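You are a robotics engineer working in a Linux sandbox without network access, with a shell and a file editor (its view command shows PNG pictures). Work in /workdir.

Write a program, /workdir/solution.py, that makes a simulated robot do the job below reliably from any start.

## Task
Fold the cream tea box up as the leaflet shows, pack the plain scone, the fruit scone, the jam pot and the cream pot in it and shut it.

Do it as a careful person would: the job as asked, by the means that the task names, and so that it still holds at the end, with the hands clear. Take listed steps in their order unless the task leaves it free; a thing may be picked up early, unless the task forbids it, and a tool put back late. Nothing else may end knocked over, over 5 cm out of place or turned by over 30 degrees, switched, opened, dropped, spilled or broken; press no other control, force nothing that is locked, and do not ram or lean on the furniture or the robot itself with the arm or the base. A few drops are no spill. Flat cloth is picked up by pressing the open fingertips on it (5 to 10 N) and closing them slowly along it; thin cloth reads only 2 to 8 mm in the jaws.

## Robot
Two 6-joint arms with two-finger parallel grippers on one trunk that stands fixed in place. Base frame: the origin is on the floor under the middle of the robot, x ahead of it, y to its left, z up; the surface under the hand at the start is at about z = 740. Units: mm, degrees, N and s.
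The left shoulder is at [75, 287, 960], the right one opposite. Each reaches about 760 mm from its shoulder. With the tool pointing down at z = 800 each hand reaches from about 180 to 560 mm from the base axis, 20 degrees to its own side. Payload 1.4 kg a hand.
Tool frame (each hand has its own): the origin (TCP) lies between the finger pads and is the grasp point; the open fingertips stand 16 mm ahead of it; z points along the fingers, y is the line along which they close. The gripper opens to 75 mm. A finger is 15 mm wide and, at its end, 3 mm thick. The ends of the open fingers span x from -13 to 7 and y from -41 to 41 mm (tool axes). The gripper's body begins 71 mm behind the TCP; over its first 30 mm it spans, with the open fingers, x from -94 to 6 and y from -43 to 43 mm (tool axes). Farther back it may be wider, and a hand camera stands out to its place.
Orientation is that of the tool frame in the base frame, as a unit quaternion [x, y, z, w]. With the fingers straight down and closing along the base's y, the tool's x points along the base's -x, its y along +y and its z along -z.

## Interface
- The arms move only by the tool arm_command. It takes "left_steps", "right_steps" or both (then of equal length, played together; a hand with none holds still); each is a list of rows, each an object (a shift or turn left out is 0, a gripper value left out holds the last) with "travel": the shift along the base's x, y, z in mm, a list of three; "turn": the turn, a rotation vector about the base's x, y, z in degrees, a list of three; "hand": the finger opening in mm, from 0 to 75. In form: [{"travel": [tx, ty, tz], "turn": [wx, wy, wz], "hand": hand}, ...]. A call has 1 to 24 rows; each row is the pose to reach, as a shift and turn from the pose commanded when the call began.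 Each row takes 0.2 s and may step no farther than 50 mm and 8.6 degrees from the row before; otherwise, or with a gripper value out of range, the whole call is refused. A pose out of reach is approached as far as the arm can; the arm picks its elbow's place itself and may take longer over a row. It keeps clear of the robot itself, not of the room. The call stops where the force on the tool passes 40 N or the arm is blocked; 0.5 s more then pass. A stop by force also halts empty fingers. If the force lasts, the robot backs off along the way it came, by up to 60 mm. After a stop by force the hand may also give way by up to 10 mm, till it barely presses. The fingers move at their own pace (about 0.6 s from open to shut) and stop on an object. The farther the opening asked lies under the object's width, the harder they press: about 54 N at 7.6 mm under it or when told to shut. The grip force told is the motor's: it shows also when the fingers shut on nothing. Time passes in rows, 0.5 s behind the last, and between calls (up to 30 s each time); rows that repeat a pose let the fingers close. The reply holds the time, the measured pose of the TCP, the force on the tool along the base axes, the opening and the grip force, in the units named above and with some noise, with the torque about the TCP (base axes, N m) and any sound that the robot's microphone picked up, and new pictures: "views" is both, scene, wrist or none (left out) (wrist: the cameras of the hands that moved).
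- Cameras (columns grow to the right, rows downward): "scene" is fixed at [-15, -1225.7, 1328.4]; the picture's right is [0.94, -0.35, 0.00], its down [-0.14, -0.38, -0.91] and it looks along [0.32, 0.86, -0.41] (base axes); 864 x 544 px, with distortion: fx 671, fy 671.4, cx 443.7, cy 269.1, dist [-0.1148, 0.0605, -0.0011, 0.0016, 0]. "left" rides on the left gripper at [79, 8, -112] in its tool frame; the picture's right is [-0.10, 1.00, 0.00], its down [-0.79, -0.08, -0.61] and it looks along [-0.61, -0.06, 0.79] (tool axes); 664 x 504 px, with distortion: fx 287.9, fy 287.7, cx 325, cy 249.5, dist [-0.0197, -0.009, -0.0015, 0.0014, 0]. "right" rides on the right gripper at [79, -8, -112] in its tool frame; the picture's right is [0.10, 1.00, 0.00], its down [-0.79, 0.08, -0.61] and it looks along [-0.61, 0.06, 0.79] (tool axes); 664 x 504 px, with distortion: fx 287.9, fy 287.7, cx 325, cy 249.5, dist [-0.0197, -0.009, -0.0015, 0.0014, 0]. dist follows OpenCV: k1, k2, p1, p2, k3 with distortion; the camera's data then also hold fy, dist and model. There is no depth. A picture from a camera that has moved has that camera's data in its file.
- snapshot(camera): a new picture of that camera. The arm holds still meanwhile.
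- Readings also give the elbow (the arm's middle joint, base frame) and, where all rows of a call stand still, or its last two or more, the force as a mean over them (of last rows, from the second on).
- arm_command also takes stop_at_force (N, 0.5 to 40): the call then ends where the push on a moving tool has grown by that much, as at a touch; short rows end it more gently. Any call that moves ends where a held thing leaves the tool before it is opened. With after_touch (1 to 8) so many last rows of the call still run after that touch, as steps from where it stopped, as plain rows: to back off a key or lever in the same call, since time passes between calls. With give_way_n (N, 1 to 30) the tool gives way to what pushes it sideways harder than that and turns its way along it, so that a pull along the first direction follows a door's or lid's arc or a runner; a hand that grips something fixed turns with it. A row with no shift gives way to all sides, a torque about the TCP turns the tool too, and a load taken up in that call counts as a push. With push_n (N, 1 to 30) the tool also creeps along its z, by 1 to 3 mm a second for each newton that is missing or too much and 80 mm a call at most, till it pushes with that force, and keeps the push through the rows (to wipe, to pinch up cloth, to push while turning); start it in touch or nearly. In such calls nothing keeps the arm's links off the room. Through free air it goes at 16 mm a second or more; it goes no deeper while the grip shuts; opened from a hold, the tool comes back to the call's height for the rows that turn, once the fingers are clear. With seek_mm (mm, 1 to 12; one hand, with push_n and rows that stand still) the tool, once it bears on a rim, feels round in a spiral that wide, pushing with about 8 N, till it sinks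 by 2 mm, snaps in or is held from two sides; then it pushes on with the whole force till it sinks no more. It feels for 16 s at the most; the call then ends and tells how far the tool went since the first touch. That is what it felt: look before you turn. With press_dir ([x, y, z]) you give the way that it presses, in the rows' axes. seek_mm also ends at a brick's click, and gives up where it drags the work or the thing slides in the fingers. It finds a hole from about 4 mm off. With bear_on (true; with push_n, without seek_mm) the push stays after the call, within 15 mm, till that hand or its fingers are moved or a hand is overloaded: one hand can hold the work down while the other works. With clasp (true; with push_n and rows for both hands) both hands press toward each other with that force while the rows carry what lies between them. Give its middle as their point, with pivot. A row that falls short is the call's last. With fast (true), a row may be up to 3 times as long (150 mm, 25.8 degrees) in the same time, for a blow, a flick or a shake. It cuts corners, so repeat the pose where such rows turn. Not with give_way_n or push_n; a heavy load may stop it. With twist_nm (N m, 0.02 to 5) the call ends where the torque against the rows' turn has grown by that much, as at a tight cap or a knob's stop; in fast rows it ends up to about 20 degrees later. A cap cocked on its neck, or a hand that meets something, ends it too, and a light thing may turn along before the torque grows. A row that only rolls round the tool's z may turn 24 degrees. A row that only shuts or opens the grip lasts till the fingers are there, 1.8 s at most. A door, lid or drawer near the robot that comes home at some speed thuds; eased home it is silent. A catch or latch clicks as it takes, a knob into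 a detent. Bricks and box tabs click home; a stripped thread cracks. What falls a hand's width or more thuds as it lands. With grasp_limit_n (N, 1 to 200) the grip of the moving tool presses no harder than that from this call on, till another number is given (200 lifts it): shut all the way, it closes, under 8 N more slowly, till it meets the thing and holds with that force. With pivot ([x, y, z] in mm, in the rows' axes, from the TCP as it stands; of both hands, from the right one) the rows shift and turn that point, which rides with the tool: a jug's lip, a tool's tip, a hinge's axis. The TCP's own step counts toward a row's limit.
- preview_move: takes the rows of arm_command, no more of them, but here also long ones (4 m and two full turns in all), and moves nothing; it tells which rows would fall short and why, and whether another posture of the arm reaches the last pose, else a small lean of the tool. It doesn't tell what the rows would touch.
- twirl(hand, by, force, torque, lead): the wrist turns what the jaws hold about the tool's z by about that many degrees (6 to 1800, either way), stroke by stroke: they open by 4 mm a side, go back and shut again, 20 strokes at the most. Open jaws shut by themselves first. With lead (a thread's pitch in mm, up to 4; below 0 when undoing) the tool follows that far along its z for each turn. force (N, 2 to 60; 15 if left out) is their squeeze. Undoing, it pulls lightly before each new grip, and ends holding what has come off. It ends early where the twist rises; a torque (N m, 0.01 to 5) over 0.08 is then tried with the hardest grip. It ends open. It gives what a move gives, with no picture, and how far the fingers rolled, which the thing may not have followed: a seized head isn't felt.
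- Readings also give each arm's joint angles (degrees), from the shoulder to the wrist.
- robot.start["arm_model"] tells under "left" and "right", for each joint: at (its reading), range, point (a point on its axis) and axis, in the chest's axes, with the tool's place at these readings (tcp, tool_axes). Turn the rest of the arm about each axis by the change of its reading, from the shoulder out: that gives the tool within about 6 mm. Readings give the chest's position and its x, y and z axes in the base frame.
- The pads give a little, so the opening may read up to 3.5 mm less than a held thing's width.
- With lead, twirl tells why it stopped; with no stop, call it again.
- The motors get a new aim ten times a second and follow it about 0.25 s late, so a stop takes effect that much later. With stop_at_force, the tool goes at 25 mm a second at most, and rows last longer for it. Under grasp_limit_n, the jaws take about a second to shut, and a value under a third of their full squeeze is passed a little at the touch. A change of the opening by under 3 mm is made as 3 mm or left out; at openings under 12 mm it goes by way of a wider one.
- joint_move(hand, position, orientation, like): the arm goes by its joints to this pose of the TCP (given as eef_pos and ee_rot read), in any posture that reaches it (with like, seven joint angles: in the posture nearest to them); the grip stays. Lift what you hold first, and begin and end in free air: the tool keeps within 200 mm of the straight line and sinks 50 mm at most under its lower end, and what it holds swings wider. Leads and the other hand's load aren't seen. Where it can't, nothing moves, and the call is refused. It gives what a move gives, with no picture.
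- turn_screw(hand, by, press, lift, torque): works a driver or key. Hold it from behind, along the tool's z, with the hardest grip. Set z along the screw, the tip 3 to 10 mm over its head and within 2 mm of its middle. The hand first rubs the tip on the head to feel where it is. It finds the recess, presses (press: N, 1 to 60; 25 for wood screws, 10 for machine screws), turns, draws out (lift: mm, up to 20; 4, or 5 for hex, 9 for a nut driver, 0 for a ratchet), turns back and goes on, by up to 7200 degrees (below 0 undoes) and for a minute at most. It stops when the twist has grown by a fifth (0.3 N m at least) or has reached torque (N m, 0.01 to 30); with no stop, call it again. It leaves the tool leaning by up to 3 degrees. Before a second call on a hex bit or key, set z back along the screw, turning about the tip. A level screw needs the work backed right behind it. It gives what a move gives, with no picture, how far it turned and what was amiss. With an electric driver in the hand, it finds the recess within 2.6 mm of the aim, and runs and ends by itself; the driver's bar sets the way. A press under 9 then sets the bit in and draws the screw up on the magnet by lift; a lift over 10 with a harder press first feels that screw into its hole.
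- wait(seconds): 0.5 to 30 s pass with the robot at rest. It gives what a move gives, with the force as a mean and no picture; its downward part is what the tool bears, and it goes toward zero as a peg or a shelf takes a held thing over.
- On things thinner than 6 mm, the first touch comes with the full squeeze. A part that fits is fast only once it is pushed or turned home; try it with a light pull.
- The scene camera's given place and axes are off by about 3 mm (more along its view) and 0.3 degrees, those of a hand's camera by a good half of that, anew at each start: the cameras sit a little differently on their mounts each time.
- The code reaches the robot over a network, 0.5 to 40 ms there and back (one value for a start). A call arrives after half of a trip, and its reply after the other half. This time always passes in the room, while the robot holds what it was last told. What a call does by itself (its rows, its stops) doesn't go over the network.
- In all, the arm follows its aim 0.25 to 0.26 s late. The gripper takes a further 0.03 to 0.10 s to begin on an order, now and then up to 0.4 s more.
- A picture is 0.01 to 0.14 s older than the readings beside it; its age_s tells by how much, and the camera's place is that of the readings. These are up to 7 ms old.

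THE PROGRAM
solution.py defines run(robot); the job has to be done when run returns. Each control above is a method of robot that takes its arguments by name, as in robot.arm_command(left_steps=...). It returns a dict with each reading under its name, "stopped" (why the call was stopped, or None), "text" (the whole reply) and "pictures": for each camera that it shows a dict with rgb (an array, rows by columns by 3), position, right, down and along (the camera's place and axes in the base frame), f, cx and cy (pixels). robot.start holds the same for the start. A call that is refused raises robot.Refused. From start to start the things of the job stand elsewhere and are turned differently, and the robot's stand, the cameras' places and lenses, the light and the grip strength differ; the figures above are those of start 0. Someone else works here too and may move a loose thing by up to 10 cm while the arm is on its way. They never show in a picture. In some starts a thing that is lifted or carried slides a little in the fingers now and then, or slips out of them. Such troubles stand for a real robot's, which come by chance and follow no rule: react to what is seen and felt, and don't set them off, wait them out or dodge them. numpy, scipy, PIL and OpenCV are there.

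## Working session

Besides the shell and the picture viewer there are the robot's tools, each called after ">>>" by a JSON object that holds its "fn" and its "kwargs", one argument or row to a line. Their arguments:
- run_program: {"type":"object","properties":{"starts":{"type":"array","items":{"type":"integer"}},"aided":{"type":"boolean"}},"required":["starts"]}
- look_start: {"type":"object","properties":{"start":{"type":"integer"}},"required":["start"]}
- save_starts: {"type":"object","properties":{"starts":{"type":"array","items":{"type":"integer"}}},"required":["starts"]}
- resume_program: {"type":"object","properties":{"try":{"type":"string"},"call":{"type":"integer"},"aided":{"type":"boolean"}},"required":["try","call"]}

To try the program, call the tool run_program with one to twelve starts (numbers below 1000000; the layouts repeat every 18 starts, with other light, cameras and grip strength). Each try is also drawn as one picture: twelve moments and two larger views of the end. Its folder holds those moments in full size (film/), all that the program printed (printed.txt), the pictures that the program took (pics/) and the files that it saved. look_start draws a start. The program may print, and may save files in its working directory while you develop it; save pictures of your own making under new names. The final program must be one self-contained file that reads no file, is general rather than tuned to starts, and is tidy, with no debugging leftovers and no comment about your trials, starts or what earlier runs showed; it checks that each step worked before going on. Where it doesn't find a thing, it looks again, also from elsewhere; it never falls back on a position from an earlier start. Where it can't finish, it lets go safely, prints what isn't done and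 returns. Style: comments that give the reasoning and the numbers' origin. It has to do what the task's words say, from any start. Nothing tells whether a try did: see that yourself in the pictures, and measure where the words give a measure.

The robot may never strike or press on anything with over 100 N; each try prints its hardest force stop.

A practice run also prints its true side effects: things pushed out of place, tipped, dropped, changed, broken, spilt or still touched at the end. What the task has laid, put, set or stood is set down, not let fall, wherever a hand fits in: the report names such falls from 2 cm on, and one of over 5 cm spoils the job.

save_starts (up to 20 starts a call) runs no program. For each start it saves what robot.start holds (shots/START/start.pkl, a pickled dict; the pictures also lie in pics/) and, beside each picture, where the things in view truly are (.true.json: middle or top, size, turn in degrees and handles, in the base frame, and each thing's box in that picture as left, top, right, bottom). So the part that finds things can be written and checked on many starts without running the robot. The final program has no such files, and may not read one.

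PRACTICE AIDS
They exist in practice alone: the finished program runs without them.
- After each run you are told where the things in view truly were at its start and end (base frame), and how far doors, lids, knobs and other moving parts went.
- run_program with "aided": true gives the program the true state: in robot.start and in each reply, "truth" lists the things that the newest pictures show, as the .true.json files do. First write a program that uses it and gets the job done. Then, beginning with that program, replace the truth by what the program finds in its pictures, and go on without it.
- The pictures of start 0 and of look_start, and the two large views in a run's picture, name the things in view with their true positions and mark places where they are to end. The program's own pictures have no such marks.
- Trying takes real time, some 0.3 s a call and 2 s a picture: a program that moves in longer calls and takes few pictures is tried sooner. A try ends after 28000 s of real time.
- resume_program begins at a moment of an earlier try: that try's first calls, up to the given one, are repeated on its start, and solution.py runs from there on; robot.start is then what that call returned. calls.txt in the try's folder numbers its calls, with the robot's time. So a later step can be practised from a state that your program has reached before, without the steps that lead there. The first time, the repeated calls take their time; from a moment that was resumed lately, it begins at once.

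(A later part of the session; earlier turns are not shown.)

```bash
cd /workdir && cat src/b_sight.py
```

```text
# ---------------------------------------------------------------- the card

def mirrored(half):
    return [half[0]] + [(-x, y) for x, y in half] + half[:0:-1]


# Each panel's parent and its outline as the blank lies flat, the crease to the parent first. The box frame lies on
# the table under the middle of the base, with y toward the front wall. "Far" is its +x side, away from the robot.
PANELS = {'base': (None, mirrored([(84, -89), (84, 89)])),
          'front wall': ('base', mirrored([(85.2, 89), (85.2, 132)])),
          'wall top': ('front wall', mirrored([(81.5, 132), (81.5, 138.7)])),
          'inner wall': ('wall top', mirrored([(81.5, 138.7), (78, 178.4)])),
          'back wall': ('base', mirrored([(84, -89), (84, -132.2)])),
          'lid': ('back wall', mirrored([(79.5, -132.2), (79.5, -300.2)])),
          'flap': ('lid', mirrored([(75, -300.2), (63, -334.3)]))}
SIDES = {1: 'far', -1: 'near'}
for s, side in SIDES.items():
    for name, parent, outline in (
            (' side', side + ' side', [(84, 85.6), (84, -85.6), (127, -85.6), (127, 85.6)]),
            (' front ear', side + ' side', [(125, 85.6), (86.4, 85.6), (86.4, 139.8), (116, 139.8), (125, 122)]),
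            (' back ear', side + ' side', [(125, -85.6), (86.4, -85.6), (86.4, -135.6), (116, -135.6), (125, -118)]),
            (' wing', 'lid', [(79.5, -295), (79.5, -136.3), (92, -143.5), (104, -158), (113, -177), (113, -282.5)]),
            (' tab', 'inner wall', [(29, 178.4), (63, 178.4), (63, 181.2), (29, 181.2)])):
        PANELS[side + name] = ('base' if name == ' side' else parent, [(s * x, y) for x, y in outline])


class Card:
    """The blank as slabs on hinges. Their faces are white, and their cut edges as brown as the table."""

    def __init__(self):
        self.names = list(PANELS)
        self.parents = [parent and self.names.index(parent) for parent, _ in PANELS.values()]
        outlines = [np.c_[outline, np.full(len(outline), CARD / 2)] for _, outline in PANELS.values()]
        self.hinges = np.array([(o[0] + o[1]) / 2 for o in outlines])
        self.axes = np.array([unit(o[1] - o[0]) * np.sign(np.cross(o[1] - o[0], o[2] - o[0])[2]) for o in outlines])
        self.carries = np.eye(len(outlines), dtype=bool)      # [panel, crease]: the crease swings the panel
        planes, marks = [], []
        for i, outline in enumerate(outlines):
            if i:
                self.carries[i] |= self.carries[self.parents[i]]
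            creases = [j for j, name in enumerate(self.names) if j == i or self.parents[j] == i and 'tab' not in name]
            faces = [(*Z, CARD, True), (*-Z, 0, True)]
            for a, b in zip(outline, np.roll(outline, -1, 0)):
                along, length = unit(b - a), np.linalg.norm(b - a)
                out = np.cross(along, Z) * np.sign(np.cross(along, Z) @ (a - outline.mean(0)))
                folded = any(abs(self.axes[j] @ out) + abs((self.hinges[j] - a) @ out) < 0.1 for j in creases)
                faces.append((*out, out @ a, folded))
                marks += [(*(a + along * d + Z * z), *along, i)
                          for d in np.arange(length % 6 / 2 + 3, length - 2, 6) for z in (-CARD / 2, CARD / 2)]
            planes.append(faces + faces[:1] * (8 - len(faces)))
        self.planes, self.marks = np.array(planes, float), np.array(marks)

    def unmoved(self, creases):
        """Which panels none of these creases swings."""
        return ~self.carries[:, [self.names.index(name) for name in creases]].any(1)

    def reach(self, crease):
        """How far from a crease the card that it swings extends."""
        i = self.names.index(crease)
        marks = self.marks[~self.unmoved([crease])[self.marks[:, 6].astype(int)], :3]
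        return np.linalg.norm(np.cross(marks - self.hinges[i], self.axes[i]), axis=1).max()

    def points(self, frames, column=0):
        """The marks along all edges where they now are; with column 3, the edges' directions there."""
        panel = self.marks[:, 6].astype(int)
        turned = np.einsum('nij,nj->ni', frames[0][panel], self.marks[:, column:column + 3])
        return turned if column else turned + frames[1][panel]

    def frames(self, box, angles):
        """For each panel the turn and shift that take it from flat to where it is."""
        R, t = [box.R], [box.p]
        for name, parent, hinge, axis in list(zip(self.names, self.parents, self.hinges, self.axes))[1:]:
            R.append(R[parent] @ turn(axis, angles[name]))
            t.append(t[parent] + (R[parent] - R[-1]) @ hinge)
        return np.array(R), np.array(t)

    def cast(self, frames, origin, rays):
        """How far along each ray it meets the card (inf: never), whether the card is white there, and whether it
        is sure to look so: the outside of a raised panel may take the colour of the table, which lights it."""
        normals = np.einsum('pij,pfj->pfi', frames[0], self.planes[..., :3])
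        room = self.planes[..., 3] + np.einsum('pfi,pi->pf', normals, frames[1] - origin)
        rate = (normals.reshape(-1, 3) @ rays.T + 1e-9).astype(np.float32).reshape(*room.shape, -1)
        reach = room[..., None].astype(np.float32) / rate
        entry = np.where(rate < 0, reach, 0)
        near = entry.max(1)
        near[near >= np.where(rate > 0, reach, np.inf).min(1)] = np.inf
        panel, each = near.argmin(0), np.arange(len(rays))
        depth, face = near[panel, each], entry[panel, :, each].argmax(1)
        return depth, np.isfinite(depth) & (self.planes[panel, face, 4] > 0), (face != 1) | (normals[panel, 1, 2] > 0.5)

    def edges(self, frames, view, anywhere=False):
        """Points where the view should show white card end: place, panel, pixel, the way out of the white, and
        whether the edge is sure to show."""
        panel = self.marks[:, 6].astype(int)
        place, along = self.points(frames), self.points(frames, 3)
        pixel = view.project(place)
        out = (view.project(place + along) - pixel) @ [[0, 1], [-1, 0]]
        out /= np.linalg.norm(out, axis=1)[:, None] + 1e-9
        depth = view.camera.local(place)[:, 2]
        k = np.flatnonzero((np.isfinite(view.sample(view.white, pixel)) | anywhere) & (depth > 30))

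        def beside(pixels):
            return self.cast(frames, view.camera.p, view.rays(pixel[k] + pixels * out[k]))

        (near, white, _), (far, also, _) = beside(0.3), beside(-0.3)
        out[k[white]] *= -1
        k = k[(white != also) & (np.minimum(near, far) > depth[k] - 4)]
        # Blur swallows a strip of white or of brown that is much under two pixels wide.
        _, white, sure = beside(-2)
        wide = white & ~beside(1.3)[1]
        return (*(values[k[wide]] for values in (place, panel, pixel, out)), sure[wide])


# ---------------------------------------------------------------- pictures

# The food in the order of packing: the hand on its side, its top's radius and height, its place in the box and the
# squeeze that it gets. A scone dents from 7 N on, and jaws that catch it again after a slide overshoot by 3 N.
Food = collections.namedtuple('Food', 'hand radius height spot squeeze')
FOOD = {'plain scone': Food('left', 23, 26, (33, 33), 3.5), 'fruit scone': Food('left', 23, 26, (-33, 33), 3.5),
        'jam pot': Food('right', 20, 30, (33, -33), 12), 'cream pot': Food('right', 24, 28, (-33, -33), 12)}


def ramp(values, zero, one):
    return np.nan_to_num((values - zero) / (one - zero)).clip(0, 1)


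class View:
    """A picture without its distortion. `slope` tells how the robot's faults shift and turn its camera."""

    def __init__(self, picture, slope):
        self.focal, self.middle = vec(picture['f'], picture['fy']), vec(picture['cx'], picture['cy'])
        lens = np.r_[np.c_[np.diag(self.focal), self.middle], [Z]]
        self.rgb = cv2.undistort(np.asarray(picture['rgb'], np.float32), lens, vec(*picture['dist']))
        self.given = Pose(picture['position'], orthonormal(np.c_[picture['right'], picture['down'], picture['along']]))
        self.camera, self.slope = self.given, slope
        self.own = np.zeros(6)      # what is left over for this picture alone, chiefly play in the joints
        # Light and shade change the brightness tenfold but leave blue over red alone: about 0.47 on the wood,
        # 1.7 times that on the card and 3 times that on the trays.
        red, green, blue = np.moveaxis(cv2.GaussianBlur(self.rgb, (0, 0), 0.7) + 1, 2, 0)
        wooden = (blue < 0.62 * red) & (red > 90)
        wood, grain = ([np.median((c / red)[wooden]) for c in (blue, green)] if wooden.sum() > 5000 else (0.47, 0.74))
        self.tint, self.hue = blue / red / wood, green / red / grain
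        # The grippers are as grey as the card but far darker; thin dark lines are the card's own cut edges.
        dark = (red < np.where(self.tint > 1.2, 0.36, 0.27) * np.percentile(red, 90)).astype(np.uint8)
        self.dark = cv2.dilate(cv2.morphologyEx(dark, cv2.MORPH_OPEN, np.ones((7, 7))), np.ones((5, 5))) > 0
        self.white = np.where(self.dark | (self.tint > 2.3), np.nan, blue - 1.3 * wood * red).astype(np.float32)

    def aim(self, faults):
        twist = self.slope @ faults + self.own
        self.camera = Pose(self.given.p + twist[:3], from_rotvec(twist[3:]) @ self.given.R)

    def project(self, places):
        seen = self.camera.local(places)
        return seen[..., :2] / np.maximum(seen[..., 2:], 1) * self.focal + self.middle

    def rays(self, pixels):
        flat = (pixels - self.middle) / self.focal
        return np.concatenate([flat, np.ones_like(flat[..., :1])], -1) @ self.camera.R.T

    def ground(self, pixels, height):
        rays = self.rays(pixels)
        return self.camera.p + rays * (height - self.camera.p[2]) / rays[..., 2:]

    @staticmethod
    def sample(image, pixels):
        """The image at the pixels; nan outside it."""
        if not pixels.size:
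            return np.zeros(pixels.shape[:-1])
        grid = pixels.reshape(len(pixels), -1, 2).astype(np.float32)
        values = cv2.remap(image, grid, None, cv2.INTER_LINEAR, borderValue=(np.nan,) * 3)
        return values.reshape(pixels.shape[:-1] + image.shape[2:])

    def steps(self, pixels, out, radius):
        """Where within the radius the white ends, along `out`, and how clearly: 0 to 1, or nan if that is hidden."""
        offsets = np.arange(-radius - 2, radius + 2.1, 0.5)
        line = self.sample(self.white, pixels[:, None] + offsets[:, None] * out[:, None])
        inner, outer = line[:, :-6], line[:, 6:]
        clear = np.nan_to_num((inner > 0) * (inner - outer) / (np.abs(inner) + np.abs(outer) + 8))
        drop = np.nan_to_num(line[:, 1:-5] - line[:, 5:-1])
        best, each = (drop * clear.clip(0))[:, 1:-1].argmax(1) + 1, np.arange(len(line))
        a, b, c = (drop[each, best + k] for k in (-1, 0, 1))
        offset = offsets[3 + best] + np.clip(0.25 * (c - a) / np.maximum(2 * b - a - c, 1e-3), -0.5, 0.5)
        return offset, np.where(np.isnan(inner + outer)[:, len(offsets) // 2 - 3], np.nan, clear[each, best])

    def rates(self, places, out):
        """Pixels along `out` for each mm that a place moves, and for each mm and degree that the camera does."""
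        seen = self.camera.local(places)
        across = out * self.focal / seen[:, 2:]
        rate = np.c_[across, -(across * seen[:, :2]).sum(1) / seen[:, 2]] @ self.camera.R.T
        return rate, -np.c_[rate, np.radians(np.cross(places - self.camera.p, rate))]

    def food(self, name, top, taken=()):
        """Where that item's top, at that height, shows best, and how well from 0 to 1. `taken` places don't count."""
        grid = np.stack(np.meshgrid(np.arange(170, 770, 1.5), np.arange(-720, 720, 1.5), top, indexing='ij'), -1)[:, :, 0]
        pixels, radius = self.project(grid), FOOD[name].radius
        hue, tint, red = (self.sample(image, pixels) for image in (self.hue, self.tint, self.rgb[..., 0].copy()))

        def share(image, inner, outer, toward=(0, 0)):
            x, y = np.ogrid[-33:34:1.5, -33:34:1.5]
            r = np.hypot(x, y)
            ring = ramp(r, inner - 1.5, inner) * ramp(r, outer + 1.5, outer) * (x * toward[0] + y * toward[1] >= r * any(toward) / 2)
            return cv2.filter2D(image.astype(np.float32), -1, ring / ring.sum())

        # Against the wood, hue and tint are 0.82 and 0.66 on a crust.
        if 'scone' in name:
            crust = ramp(hue, 0.94, 0.86) * ramp(hue, 0.6, 0.7) * ramp(tint, 1.1, 0.9)
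            score = share(crust, 0, radius - 1) - share(crust, radius + 2, radius + 6)
            # Currants are specks under 0.8 times as bright as the crust around them.
            red = np.nan_to_num(red)
            currants = ramp(share(red < 0.8 * cv2.blur(red, (7, 7)), 0, radius - 5), 0.004, 0.02)
            score *= 0.8 + 0.2 * (currants if 'fruit' in name else 1 - currants)
        else:
            # Wood, white and the trays' blue lie on one line of hue over tint, and so do their blends in a blurred
            # picture. The cream's yellow rim lies 0.2 over that line, the jam's red one 0.4 under it.
            rim = np.nan_to_num((hue - 1 - 0.34 * (tint - 1)) / (-0.28 if 'jam' in name else 0.13)).clip(0, 1.5)
            around = [(share(rim, radius - 4, radius - 1.5, way) - share(rim, radius - 13, radius - 10, way)).clip(0, 1)
                      for way in ((1, 0), (0, 1), (-1, 0), (0, -1))]
            score = np.prod(around, 0) ** 0.25 * share(ramp(tint, 1.05, 1.35), 0, radius - 10)
            if 'jam' in name:
                # Nothing else on the table is red, so a pot that shows no ring is still worth a closer look.
                score = np.maximum(score, 0.47 * np.tanh(6 * share(ramp(hue, 0.76, 0.66), 0, radius + 2)))
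        for place in taken:
            score[np.linalg.norm(grid[..., :2] - place[:2], axis=2) < 30] = 0
        best = grid[np.unravel_index(score.argmax(), score.shape)]
        weight = (score - 0.85 * score.max()).clip(1e-9) * (np.linalg.norm(grid - best, axis=2) < 10)
        return np.tensordot(weight, grid, 2) / weight.sum(), score.max()

    def fingertip(self, guess):
        """The pixel of the fingertip that points up the picture near the guess, or None."""
        grid = guess + np.stack(np.meshgrid(np.arange(-16, 16, 0.25), np.arange(-12, 22, 0.25)), -1)
        red = self.sample(self.rgb, grid)[..., 0]
        finger, behind = np.percentile(red, 12), np.median(red[:40])
        count, labels = cv2.connectedComponents((red < (finger + behind) / 2).astype(np.uint8))
        rows, columns = np.nonzero(labels == np.bincount(labels[-1], minlength=count + 1)[1:].argmax() + 1)
        if behind < 2.2 * finger or not len(rows) or rows.min() == 0:
            return None
        # The tip is 3 mm, some 6 pixels, wide: its top 3 pixels cover about 18.
        top = rows < rows.min() + 12
        return grid[0, 0] + vec(columns[top].mean(), rows[top].mean()) / 4 if 10 < top.sum() / 16 < 26 else None


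class Sight:
    """Keeps the box's pose, its creases' angles and the robot's faults in step with the pictures."""

    SLOTS = {'left': slice(0, 22), 'right': slice(22, 44), 'scene': slice(44, 50)}
    FINGERTIP = vec(4.5, 39.55, 16)    # what a hand's camera sees as the end of an open finger

    def __init__(self, arms):
        self.arms, self.card, self.levers = arms, Card(), {}
        self.box = self.kept = None     # the pose being worked out, and the one that the last look ended with
        self.angles = dict.fromkeys(self.card.names[1:], 0.0)
        self.locked = {'far tab', 'near tab'}   # creases that cannot move
        self.faults = np.r_[Arm.USUAL, Arm.USUAL, np.zeros(6)]
        # Covariance of the faults and of the box's x, y and yaw.
        self.doubt = np.diag(np.r_[Arm.SPREAD, Arm.SPREAD, [4] * 3, [0.3] * 3, 30, 30, 10] ** 2)
        for hand, arm in arms.items():
            arm.fault = self.faults[self.SLOTS[hand]]

    def view(self, camera, picture):
        view, arm = View(picture, np.zeros((6, len(self.faults)))), self.arms.get(camera)
        if arm:
            # The camera's place is reckoned from the tool's, so that the two cannot drift apart.
            view.given.p = arm.reading.p - view.given.R @ self.levers.setdefault(camera, view.given.local(arm.reading.p))
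        view.slope[:, self.SLOTS[camera]] = arm.camera_effects(view.given.p) if arm else np.eye(6)
        view.aim(self.faults)
        return view

    def mount(self, hand, view):
        """Learn from the open fingertips in its picture how a hand's camera sits. Tells whether both showed."""
        arm, mount = self.arms[hand], np.arange(len(self.faults))[self.SLOTS[hand]][-6:]
        view.camera = view.given
        tips = arm.reading.at([self.FINGERTIP * (1, k, 1) for k in (-1, 1)])
        guesses = view.project(tips)
        found = [view.fingertip(guess) for guess in guesses]
        seen = arm.width > 74 and all(pixel is not None for pixel in found)
        if seen:
            J = np.zeros((4, len(self.doubt)))
            J[:, mount] = view.rates(tips.repeat(2, 0), np.tile(np.eye(2), (2, 1)))[1] @ view.slope[:, mount]
            gain = self.doubt @ J.T @ np.linalg.inv(J @ self.doubt @ J.T + 0.5 ** 2 * np.eye(4))
            self.faults += gain[:-3] @ ((found - guesses).ravel() - J[:, :-3] @ self.faults)
            self.doubt -= gain @ J @ self.doubt
        view.aim(self.faults)
        return seen

    def release(self, box):
        """Forget where the box was; it is now somewhere near this pose."""
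        self.box = self.kept = box
        self.doubt[-3:], self.doubt[:, -3:] = 0, 0
        self.doubt[-3:, -3:] = np.diag(vec(30, 30, 10) ** 2)

    def align(self, view, shift, swing):
        """Shift and turn a view's camera, whose place is not yet known well, until it sees the box where it is."""
        box = self.search([view], self.box, shift, swing)[0]
        view.own += np.r_[self.box.at(box.local(view.camera.p)) - view.camera.p, 0, 0, self.box.yaw - box.yaw]
        view.aim(self.faults)

    def search(self, views, box, shift, swing, leave=()):
        """The pose within `shift` mm and `swing` degrees of the box that best puts card inside its outline and
        table outside, and the share of the outline where that holds."""
        counts = self.card.unmoved(leave)
        for margin, step, twist in ((8, 10, 3), (3, 2.5, 0.75)):
            frames = self.card.frames(box, self.angles)
            grid = np.arange(-shift, shift + 0.1, step)
            shifts = np.stack(np.meshgrid(grid, grid, 0), -1).reshape(-1, 3).astype(np.float32)
            turns = np.arange(-swing, swing + 0.1, twist)
            score, count = np.zeros((len(turns), len(shifts))), 1
            for view in views:
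                places, panel, _, out, _ = self.card.edges(frames, view, anywhere=True)
                out = margin * out @ view.camera.R[:, :2].T
                (_, white, _), (depth, *_) = (self.card.cast(frames, view.camera.p, places + k * out - view.camera.p)
                                              for k in (-1, 1))
                pairs = np.stack([places - out, places + out])[:, white & np.isinf(depth) & counts[panel]][:, ::2]
                colour = np.where(np.isnan(view.white), np.nan, np.log(view.tint.clip(1.05, 1.6)) / 0.42).astype(np.float32)
                for i, angle in enumerate(turns):
                    turned = box.p + (pairs - box.p) @ turn(Z, angle).T
                    inner, outer = (view.sample(colour, view.project(shifts[:, None] + p)) for p in turned)
                    score[i] += np.nansum(inner - outer, 1)
                count += pairs.shape[1]
            i, k = np.unravel_index(score.argmax(), score.shape)
            box, shift, swing = Pose(box.p + shifts[k], turn(Z, turns[i]) @ box.R), step, twist
        return box, score.max() / count

    def scan(self, views, trials):
        """Of the trial angles, adopt those whose edges the views show best."""
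        def score(trial):
            frames = self.card.frames(self.box, {**self.angles, **trial})
            total = 0
            for view in views:
                _, _, pixels, out, sure = self.card.edges(frames, view)
                offset, clear = view.steps(pixels, out, 2.5)
                merit = np.minimum(clear, 0.6) * (1 - (offset / 4) ** 2) - 0.25
                total += np.nansum(np.where(sure, merit, merit.clip(-0.05)))
            return total

        self.angles.update(max(trials, key=score))

    def fit(self, views, radii, leave=(), learn=True):
        """Bring faults, pose and angles into the best agreement with the edges, seeking these ever nearer.
        Panels swung by the creases in `leave` don't count. Gives the share of edges met in each view."""
        names, n = self.card.names, len(self.faults)
        first = n + 2 + len(names)
        # Unknowns: faults, box (x, y, yaw), angles, each view's own twist. A crease that was folded creeps.
        creep = [0.01 if name in self.locked else 0.5 if abs(self.angles[name]) < 3 else 3 for name in names[1:]]
        prior = np.diag(np.r_[np.zeros(n), 0.3, 0.3, 0.1, creep, ([0.8] * 3 + [0.2] * 3) * len(views)] ** 2)
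        prior[:n + 3, :n + 3] += self.doubt
        weight, faults = np.linalg.inv(prior), self.faults.copy()
        moved = np.r_[np.zeros(first), np.ravel([view.own for view in views])]
        moved[n:n + 3] = *(self.box.p - self.kept.p)[:2], to_rotvec(self.box.R @ self.kept.R.T)[2]
        counts = self.card.unmoved(leave)
        for radius in radii:
            R, t = frames = self.card.frames(self.box, self.angles)
            axes, hinges = np.einsum('pij,pj->pi', R, self.card.axes), np.einsum('pij,pj->pi', R, self.card.hinges) + t
            axes[0], hinges[0] = Z, self.box.p
            rows, misses, shares = [], [], []
            for i, view in enumerate(views):
                places, panel, pixels, out, sure = self.card.edges(frames, view)
                offset, clear = view.steps(pixels, out, radius)
                k = (clear > 0.3) & counts[panel]
                met = k & (np.abs(offset) < 1.2)
                shares.append(met.sum() / ((np.isfinite(clear) & counts[panel] & (sure | met)).sum() + 10))
                rate, twist = view.rates(places[k], out[k])
                swing = np.einsum('npi,ni->np', np.cross(axes, places[k, None] - hinges), rate)
                J = np.zeros((k.sum(), len(moved)))
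                J[:, :first] = np.c_[twist @ view.slope, rate[:, :2], np.radians(swing) * self.card.carries[panel[k]]]
                J[:, first + 6 * i:first + 6 * i + 6] = twist
                rows.append(J)
                misses.append(offset[k])
            J, miss, step = np.concatenate(rows), np.concatenate(misses), np.zeros(len(moved))
            scale = max(0.6, radius / 4)
            for _ in range(4):
                # Cauchy weights: an edge that belongs to something else pulls hardly at all.
                trust = 1 / (scale ** 2 + (miss - J @ step) ** 2) / 2
                normal = J.T @ (J * trust[:, None]) + weight
                step = np.linalg.solve(normal, J.T @ (trust * miss) - weight @ moved)
            moved += step
            self.box = Pose(self.box.p + (*step[n:n + 2], 0), turn(Z, step[n + 2]) @ self.box.R)
            for name, change in zip(names[1:], step[n + 3:first]):
                self.angles[name] = max(self.angles[name] + change, -60 if ' ear' in name else -4)
            for view, own in zip(views, moved[first:].reshape(-1, 6)):
                view.own = own.copy()
                view.aim(faults + moved[:n])
        if learn:
            self.faults += moved[:n]
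            self.kept, self.doubt = self.box, np.linalg.inv(normal)[:n + 3, :n + 3]
        else:
            for view in views:
                view.own += view.slope @ moved[:n]
        return shares

    def guess(self, views, name):
        """Find a crease's angle anew, by trying all that it can have."""
        low, high = (-60, 130) if ' ear' in name else (-6, 110)
        step = math.degrees(4 / self.card.reach(name))
        if name == 'lid':
            # The back wall bears the greater moment, so the lid's own crease is never folded much farther.
            self.scan(views, [{'back wall': wall, name: angle}
                              for wall in range(0, 95, 8) for angle in np.arange(low, wall + 12, 1.5 * step)])
        elif name == 'inner wall':
            # The wall's three creases are seen as one shape: unrolled, sprung back part of the way, or rolled in.
            shapes = (0, 0), (25, 10), (42, 10), (55, 10), (55, 25), (55, 40), (55, 55)
            self.scan(views, [{'front wall': wall, 'wall top': top, name: inner} for wall, (top, inner) in
                              [*itertools.product(range(0, 95, 4), shapes), (89, (80, 99))]])
        else:
            self.scan(views, [{name: angle} for angle in np.arange(low, high, step)])

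    def update(self, views, creases, need):
        """Take in new views, with the angles of these creases unknown, if the two best show `need` of their edges."""
        angles, kept, doubt = dict(self.angles), self.kept, self.doubt

        def reset():
            self.angles.update(angles)
            self.box, self.kept, self.doubt = kept, kept, doubt.copy()
            for view in views:
                view.own[:] = 0
                view.aim(self.faults)

        def trial(box=None):
            reset()
            if box:
                self.release(box)
            self.fit(views, (9, 6, 3), creases, learn=False)
            for name in creases:
                self.guess(views, name)
            return np.mean(sorted(self.fit(views, (4, 3, 2), learn=False))[-2:])

        share = trial()
        if share < 0.8:
            reset()
            moved = trial(self.search(views, kept, 120, 21, creases)[0])
            # A low camera hardly tells how far off the box is: one that was not touched is presumed to lie still.
            touched = doubt[-1, -1] > 50
            share = moved if moved > (share if touched else max(share + 0.15, 0.55)) else trial()
        if share < need:
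            reset()
            return False
        self.fit(views, (2, 2))
        return True


class Room:
    """The table seen from above: where its near edge runs and how much free space there is at each place."""

    CELL = 3
    XS, YS = np.arange(150, 720, CELL), np.arange(-630, 630, CELL)

    def __init__(self, sight, views):
        grid = np.stack(np.meshgrid(self.XS, self.YS, TABLE, indexing='ij'), -1)[:, :, 0]
        tints, rises = [], []
        for view in views:
            pixels = view.project(grid)
            tints.append(view.sample(np.where(view.dark, np.nan, view.tint).astype(np.float32), pixels))
            # The floor is wood too, but darker and duller than the table.
            red, _, blue = np.moveaxis(view.sample(view.rgb, pixels), 2, 0)
            glow = np.where(tints[-1] < 1.45, np.log(np.maximum(red - blue, 5)), np.nan)[:, np.abs(self.YS) < 450]
            rises.append(np.mean([np.roll(glow, -i, 0) - np.roll(glow, i, 0) for i in (1, 2, 3)], 0).clip(-0.5, 0.5))
        rises = np.concatenate(rises, 1)[3:np.searchsorted(self.XS, sight.box.p[0])]
        rise = np.nansum(rises, 1) / (np.isfinite(rises).sum(1) + 60)
        # The grain gives steps of up to 0.07, the edge 0.25 or more. An edge out of view is too near to matter.
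        self.edge = self.XS[rise.argmax() + 3] if rise.max() > 0.14 else 0
        above = sight.box.p + 5000 * Z
        blank = sight.card.cast(sight.card.frames(sight.box, sight.angles), above, (grid - above).reshape(-1, 3))[0]
        blank = cv2.dilate(np.isfinite(blank).reshape(grid.shape[:2]).astype(np.uint8), np.ones((3, 3)))
        # Whatever most views don't show as wood is in the way, unless it is the blank or lies off the table.
        taken = (np.ma.median(np.ma.masked_invalid(tints), 0).filled(0) > 1.33) & (blank == 0)
        taken[self.XS < self.edge] = False
        taken = cv2.morphologyEx(taken.astype(np.uint8), cv2.MORPH_OPEN, np.ones((5, 5)))
        taken = cv2.morphologyEx(taken, cv2.MORPH_CLOSE, np.ones((19, 19)))     # food may pass for wood
        inside, outside = (cv2.distanceTransform(mask, cv2.DIST_L2, 5) for mask in (taken, 1 - taken))
        self.free = self.CELL * (outside - inside)

    def clearance(self, places):
        cells = np.rint((places[:, :2] - (self.XS[0], self.YS[0])) / self.CELL).astype(int)
        return self.free[tuple(cells.clip(0, np.array(self.free.shape) - 1).T)].min()
```

```bash
cd /workdir && sed -n 1,290p src/c_fold.py
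```

```text
# ---------------------------------------------------------------- folding

def stance(hand, across, tilt=0, lean=0, toe=0):
    """Tool axes in the box frame. The jaws close along `across`. The tool's top goes `lean` degrees toward its
    camera, which sits on the hand's own side or toward the robot, and `tilt` degrees the way of `across`;
    `toe` turns the camera's side away from it."""
    R = DOWN if abs(across[1]) > 0.5 else turn(Z, -90 * SIGN[hand]) @ DOWN
    return (turn(np.cross(Z, across), tilt) @ turn(np.cross(across, R[:, 0]), toe)
            @ turn(np.cross(Z, R[:, 0]), lean) @ R)


def corner(R, side=None, width=0):
    """The lowest point of the pad on that side, in the tool frame; the tip is 13 mm wide."""
    return vec(np.clip(40 * -R[2, 0], -6, 7), 0 if side is None else np.sign(R[:, 1] @ side) * width / 2, TIP[2])


def on_lid(wall, lid, r, off=0):
    """A spot on the lid's middle line, r from its crease and `off` from its outer face, at these angles."""
    return vec(0, -89, CARD / 2) + turn(-X, wall) @ (-43.2 * Y) + turn(-X, wall + lid) @ vec(0, -r, -CARD / 2 - off)


class Worker(Body):
    """Looks at the box and brings the hands to it. Places, axes and forces are given in the frame of the box."""

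    def __init__(self, robot):
        super().__init__(robot)
        self.sight = Sight(self.arms)
        self.angles = self.sight.angles
        self.room = self.lift_off = None
        self.unsure = self.troubled = False

    @property
    def box(self):
        return self.sight.box

    def outline(self):
        return self.sight.card.points(self.sight.card.frames(Pose(np.zeros(3), np.eye(3)), self.angles))

    def facing(self, hand, place, lean, swing=0):
        """Tool axes for reaching straight out from the shoulder to a place, then swung about the vertical."""
        x, y, _ = place - self.arms[hand].points[0]
        return turn(Z, math.degrees(math.atan2(y, x)) + swing) @ stance(hand, Y, 0, lean)

    def span(self, hand, place):
        """How far out from the arm's upright first axis a place lies."""
        return np.linalg.norm((place - self.arms[hand].points[0])[:2])

    def views(self, cameras=HANDS):
        return [self.sight.view(c, self.robot.snapshot(camera=c)['pictures'][c]) for c in cameras]

    def survey(self):
        """Find the blank, learn the arms' faults from how it looks in three unlike postures, and map the table."""
        sight, views = self.sight, []
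        postures = [lambda h: Pose((300, 150 * SIGN[h], TABLE + 245), DOWN, 75),
                    lambda h: Pose((370, 310 * SIGN[h], TABLE + 210), turn(Z, 35 * SIGN[h]) @ DOWN, 75),
                    lambda h: Pose((380, 170 * SIGN[h] - 20, TABLE + 160), stance(h, X, 0, 10), 75)]
        for posture in postures + postures:
            self.travel({h: posture(h) for h in HANDS}, left=TABLE + 170, right=TABLE + 170)
            pair = self.views()
            for hand, view in zip(HANDS, pair):
                sight.mount(hand, view)
            if not views:
                anywhere = [sight.search([view], Pose((430, 0, TABLE), np.eye(3)), 220, 60) for view in pair]
                sight.release(max(anywhere, key=lambda found: found[1])[0])
            for view in pair:
                sight.align(view, 40, 6)
            if min(sight.fit(pair, (14, 10, 6, 4, 2), learn=False)) > 0.5:
                sight.fit(pair, (2, 2))
                views += pair
            elif views:
                sight.release(sight.search(pair, sight.kept, 120, 21)[0])
            if len(views) == 6:
                break
        if len(views) < 4:
            raise Trouble('the blank is not to be seen')
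        # The faults are better known now than when the first of these pictures were taken.
        for view in views:
            view.own[:] = 0
            view.aim(sight.faults)
        sight.fit(views, (6, 4, 2), learn=False)
        self.room = Room(sight, views)

    def look(self, views, creases=(), need=0.35):
        return self.sight.update(views, creases, need)

    def inspect(self, *creases):
        """After work on the box: look down on it with both hands to see where it lies and how these creases stand."""
        card = self.sight.card
        x, y, _ = np.mean([card.hinges[card.names.index(name)] for name in creases] or [-50 * Y], 0)
        top = TABLE + max(138, self.outline()[:, 2].max() + 50)
        # From one side a panel's edge looks the same at two angles, so the right hand stands farther the crease's way.
        stagger = {'left': 0, 'right': np.clip(x, -70, 70)}
        views = []
        self.sight.release(self.box)
        # A true fit meets 0.8 or more of the edges; of a shut box, whose white faces are hidden, about 0.55.
        for y, z, lean, need in ((np.clip(y, -100, 10), top, (top - TABLE - 138) / 10, 0.65),
                                 (-60, max(top, TABLE + 240), 8, 0.45)):
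            goals = {}
            for h in HANDS:
                # For each degree that it leans, a hand stands 7 mm farther back to see the same.
                spot = self.box.at((-38, y, 0)) + (stagger[h], 120 * SIGN[h], z - TABLE)
                back = max(7 * lean, self.span(h, spot) - 420)
                goals[h] = Pose((max(spot[0] - back, 290), *spot[1:]), stance(h, Y, 0, back / 7), 75)
            with contextlib.suppress(Trouble):
                self.travel(goals, **dict.fromkeys(HANDS, top - 55))
                views += self.views()
                if self.look(views, creases, need):
                    return
        if not self.look(self.views(HANDS + ('scene',)), creases, 0.4):
            raise Trouble('the box is not to be seen')

    def approach(self, goals, **heights):
        """Travel to poses just over the box and look again, for it may have been moved meanwhile."""
        before = self.box
        self.travel(goals, **heights)
        # Should the box not show from here even after a look from above, the fault lies with the viewpoint.
        self.unsure = not self.look(self.views()) and not self.unsure
        if self.unsure or np.linalg.norm(self.box.p - before.p) > 12 or abs(self.box.yaw - before.yaw) > 4:
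            raise Trouble('the box is not where it was')

    def place(self, hand, spot, R, point=TIP, width=None, force=None):
        """The command that puts a point of the tool on a spot, where it pushes with a force."""
        pose = self.box.tool(spot, R, point, width)
        return pose if force is None else self.arms[hand].pushing(pose, self.box.R @ force, point)

    def rise(self, *hands, height=Body.SAFE):
        now = {h: self.arms[h].pose for h in hands}
        self.move({h: p.shifted(Z * max(5, height - p.at(TIP)[2])) for h, p in now.items()}, step=20)

    def retreat(self):
        """After trouble: take the force off, let go of the card and draw both hands straight back."""
        for back, opening in ((0, 0), (4, 14), (45, 0)):
            with contextlib.suppress(Trouble):
                self.move({h: arm.pose.shifted(-back * arm.pose.R[:, 2]).opened(min(75, arm.width + opening) if opening else None)
                           for h, arm in self.arms.items()}, rest=2)

    def lay(self, held, *fingers, reach=(), scraping=False):
        """Slide the box, if need be, to where a step has room that presses on the spot `held` and works at `fingers`.
        `reach` lists hands with poses that move along with the box and must come within reach; `scraping` says
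        that the first finger slides on the table."""
        outline, edge, middle = self.outline()[::4], self.room.edge, Pose((390, 40, TABLE + 25), DOWN)
        # Reach goes by the readings, which may lie a centimetre or so from where the pictures put the hands.
        bias = np.mean([arm.as_read(middle).p for arm in self.arms.values()], 0) - middle.p
        reach = [(self.arms[h], self.arms[h].as_read(self.raised(pose)).seen_from(self.box)) for h, pose in reach]

        def strain(box, slack):
            """By about how many mm this pose of the box is amiss. With slack, one that will just do counts as good."""
            spots = box.at([(*spot, 0) for spot in (held, *fingers)])
            (x, y, _), xs = box.p + bias, spots[:, 0] + bias[0]
            gap = self.room.clearance(box.at(outline))
            lacks = [(2, 15 - gap), (20, -gap), (1, 20 - self.room.clearance(spots)),
                     # The holding finger needs 20 mm of table beyond it for a lever.
                     (1, edge + 23 - spots[0, 0]),
                     # A finger that comes down just off the table's edge would catch on that instead of the card.
                     (1, 16 - abs(spots[1, 0] + 2 - edge) if scraping else 0),
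                     # With its tips nearer than 247 a hand meets the trunk, and beyond 530 the arm is at full stretch.
                     (2, 254 - xs.min()), (2, xs.max() - 523),
                     (2, max((arm.stretch(pose.placed_in(box)) for arm, pose in reach), default=0) - 495)]
            # The arms have most freedom with the box square to them, 386 ahead and 42 to the left.
            return (sum(weight * max(0, lack - slack) for weight, lack in lacks) + max(0, abs(box.yaw) - 0.7 * slack) +
                    0.3 * max(0, abs(x - 386) - 4 * slack) + 0.3 * max(0, abs(y - 42) - 5 * slack))

        goal = min((Pose((x, y, TABLE), turn(Z, yaw))
                    for x in range(344, 446, 3) for y in range(-70, 130, 6) for yaw in (0, -4)),
                   key=lambda box: strain(box, 0))
        # After trouble, a pose that should just do is no longer good enough.
        slack = 2 if self.troubled else 7
        for _ in range(5):
            if strain(self.box, slack) < strain(goal, slack) + 3:
                return
            if self.angles['far side'] > 70:
                self.haul(goal)
            else:
                self.slide(goal)
            self.sight.release(goal)
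            self.inspect()

    def slide(self, goal):
        """Draw the flat blank toward a pose with the shut fingers of both hands pressed on it."""
        # The table rubs all over a pressed panel, so the blank turns best when held by the small panels at its ends.
        flap = self.box.at((0, -308, 0))[0] > max(self.room.edge + 30, 265)
        spots = {'left': vec(0, 133, CARD), 'right': vec(0, -308 if flap else -110, CARD)}
        paths = {}
        for h, arm in self.arms.items():
            start = self.box.at(spots[h])
            way = goal.at(spots[h]) - start
            # At a lean of 10 the tips stand right under the wrist's axis, and neither dig in nor lift when dragged.
            R = self.facing(h, start + way / 2, np.interp(self.span(h, start), (450, 560), (10, 24)))
            on = Pose(start - R @ corner(R), R, 0)
            # The card slides under half the pressing force, and the fingers creep on it by a quarter of their way.
            drag = 3.5 * way / max(6, np.linalg.norm(way))
            paths[h] = [on, arm.pushing(on, -7 * Z, corner(R)), arm.pushing(on.shifted(1.25 * way), drag - 7 * Z, corner(R))]
        self.approach({h: path[0].shifted(25 * Z) for h, path in paths.items()})
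        self.move(paths, step=9, rest=2)
        self.move({h: arm.pose for h, arm in self.arms.items()})
        self.rise(*HANDS)

    def astride(self, hand, side, y, lean=30):
        """The pose, in the frame of the box, in which a hand holds a side wall."""
        R = stance(hand, X, 0, lean)
        return Pose(vec(side * 85.5, y, 17) - R @ corner(R), R)

    def haul(self, goal):
        """Take the box to a pose by a side wall."""
        hold = self.astride('left', -1 if self.angles['near side'] > 70 else 1, 40)

        def at(box, off=0):
            return box.tool(hold.p - off * hold.R[:, 2], hold.R, np.zeros(3))

        self.approach({'left': at(self.box, 45).opened(44)})
        self.move({'left': at(self.box)}, rest=1)
        self.grip('left', 0, 30)
        self.move({'left': at(goal).shifted(Z)}, rest=2)
        self.grip('left', 44)
        self.move({'left': at(goal, 40)}, step=20)
        self.rise('left')


class Folder(Worker):
    """The moves that fold the card. A crease yields at about 195 N mm and springs back to 0.6 of its widest angle."""

    def over(self, hand, spot, lean=31):
        """The pose from which the shut fingers come down to hold a spot of flat card."""
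        R = stance(hand, X, 0, lean)
        return self.place(hand, vec(*spot, CARD)[:3] + 27 * Z, R, corner(R), 0)

    def hold(self, hand, spot, lean=31, force=28):
        """Press the card down, with the force set by the reading, well short of the arm's stop at 40 N."""
        R = stance(hand, X, 0, lean)
        spot, point, asked = vec(*spot, CARD)[:3], corner(R), force - 12
        on = self.place(hand, spot, R, point)
        self.move({hand: [on, self.place(hand, spot, R, point, force=-asked * Z)]}, rest=1)
        asked += force - self.arms[hand].force[2]
        self.move({hand: self.place(hand, spot, R, point, force=-asked * Z)})
        self.lift_off = {hand: [on, on.shifted(12 * Z)]}

    def let_go(self, **options):
        self.move(self.lift_off, **options)
        self.rise(*HANDS)

    def touch(self, hand, pose, force=7):
        """Lower a hand to a pose on the table; gives the height to add for that force. Past the table's edge: -5."""
        arm = self.arms[hand]
        self.move({hand: pose.shifted(9 * Z)}, rest=2)
        free = arm.force[2]
        for z in np.arange(0, -9, -2.5):
            self.move({hand: pose.shifted(z * Z)}, step=5, rest=2)
            if arm.force[2] - free > 4:
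                return z + (arm.force[2] - free - force) / 1.6
        return -5

    def peel(self):
        """Start the far side's crease. Nothing can get under flat card, and a pad that bears on an edge lifts only
        2 or 3 N before it slips. So the far side is held down and the near edge lifted: a lever of 211 mm."""
        self.lay((96, 40), (-132, -35), scraping=True)
        # The arms keep clear of each other while the two spots lie about the robot's middle.
        y = np.clip(0.7 * (26 - self.box.p[1]), -45, 5)
        hand, held, edge, length, width, push = 'right', (98, y + 55), vec(-127, y - 20, 0), 211, 45, 5.5

        def at(angle, tilt, force=push, z=5, off=0):
            R, (c, s) = stance(hand, -X, tilt, 25, 22), cos_sin(angle)
            along, normal = Z * s - X * c, Z * c + X * s
            return self.place(hand, edge + X * length + along * (length + off) + Z * (floor + z), R,
                              corner(R, -X, width), width, normal * min(1.3, angle / 8, force) - along * force)

        floor = 0
        self.approach({'left': self.over('left', held), hand: at(0, 9, 0, 30, 6)})
        self.hold('left', held)
        floor = self.touch(hand, at(0, 9, 0, 0, 6))
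        # The first pass, with the edge on the very tip, holds to about 33 degrees. It leaves the edge a little
        # in the air, so that the second gets further under it.
        for end, tilt in ((27, 9), (44, 13)):
            self.move({hand: [at(0, tilt, 0, 15, 7), at(0, tilt, 0, 0, 6)]})
            self.move({hand: [at(0, tilt, push * k, 0) for k in (0, 0.5, 1)]}, rest=1)
            # The tip sticks to the table short of the edge until it is nearly unloaded, so the start is slow.
            self.move({hand: at(0, tilt, z=12)}, step=1.5)
            self.move({hand: [at(a, tilt) for a in np.linspace(5, end, 6)]}, step=9)
            self.wait(3)
            self.move({hand: [at(0.7 * end, tilt), at(0.45 * end, tilt, push / 2), at(0.25 * end, tilt, 0, off=18)]},
                      step=18)
        self.let_go(step=4)

    def sweep(self, crease, hand, held, hinge, out, length, end, press=0, lean=33, width=60, away=31, inset=12, over=10):
        """Fold a panel whose edge stands off the table: a pad bears on the edge and pushes it up and over."""
        other, stiff, hinge = OTHER[hand], 195 / length, vec(*hinge, CARD / 2)
        r, start = length - inset, self.angles[crease]

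        def at(angle, share=1.0, off=0):
```

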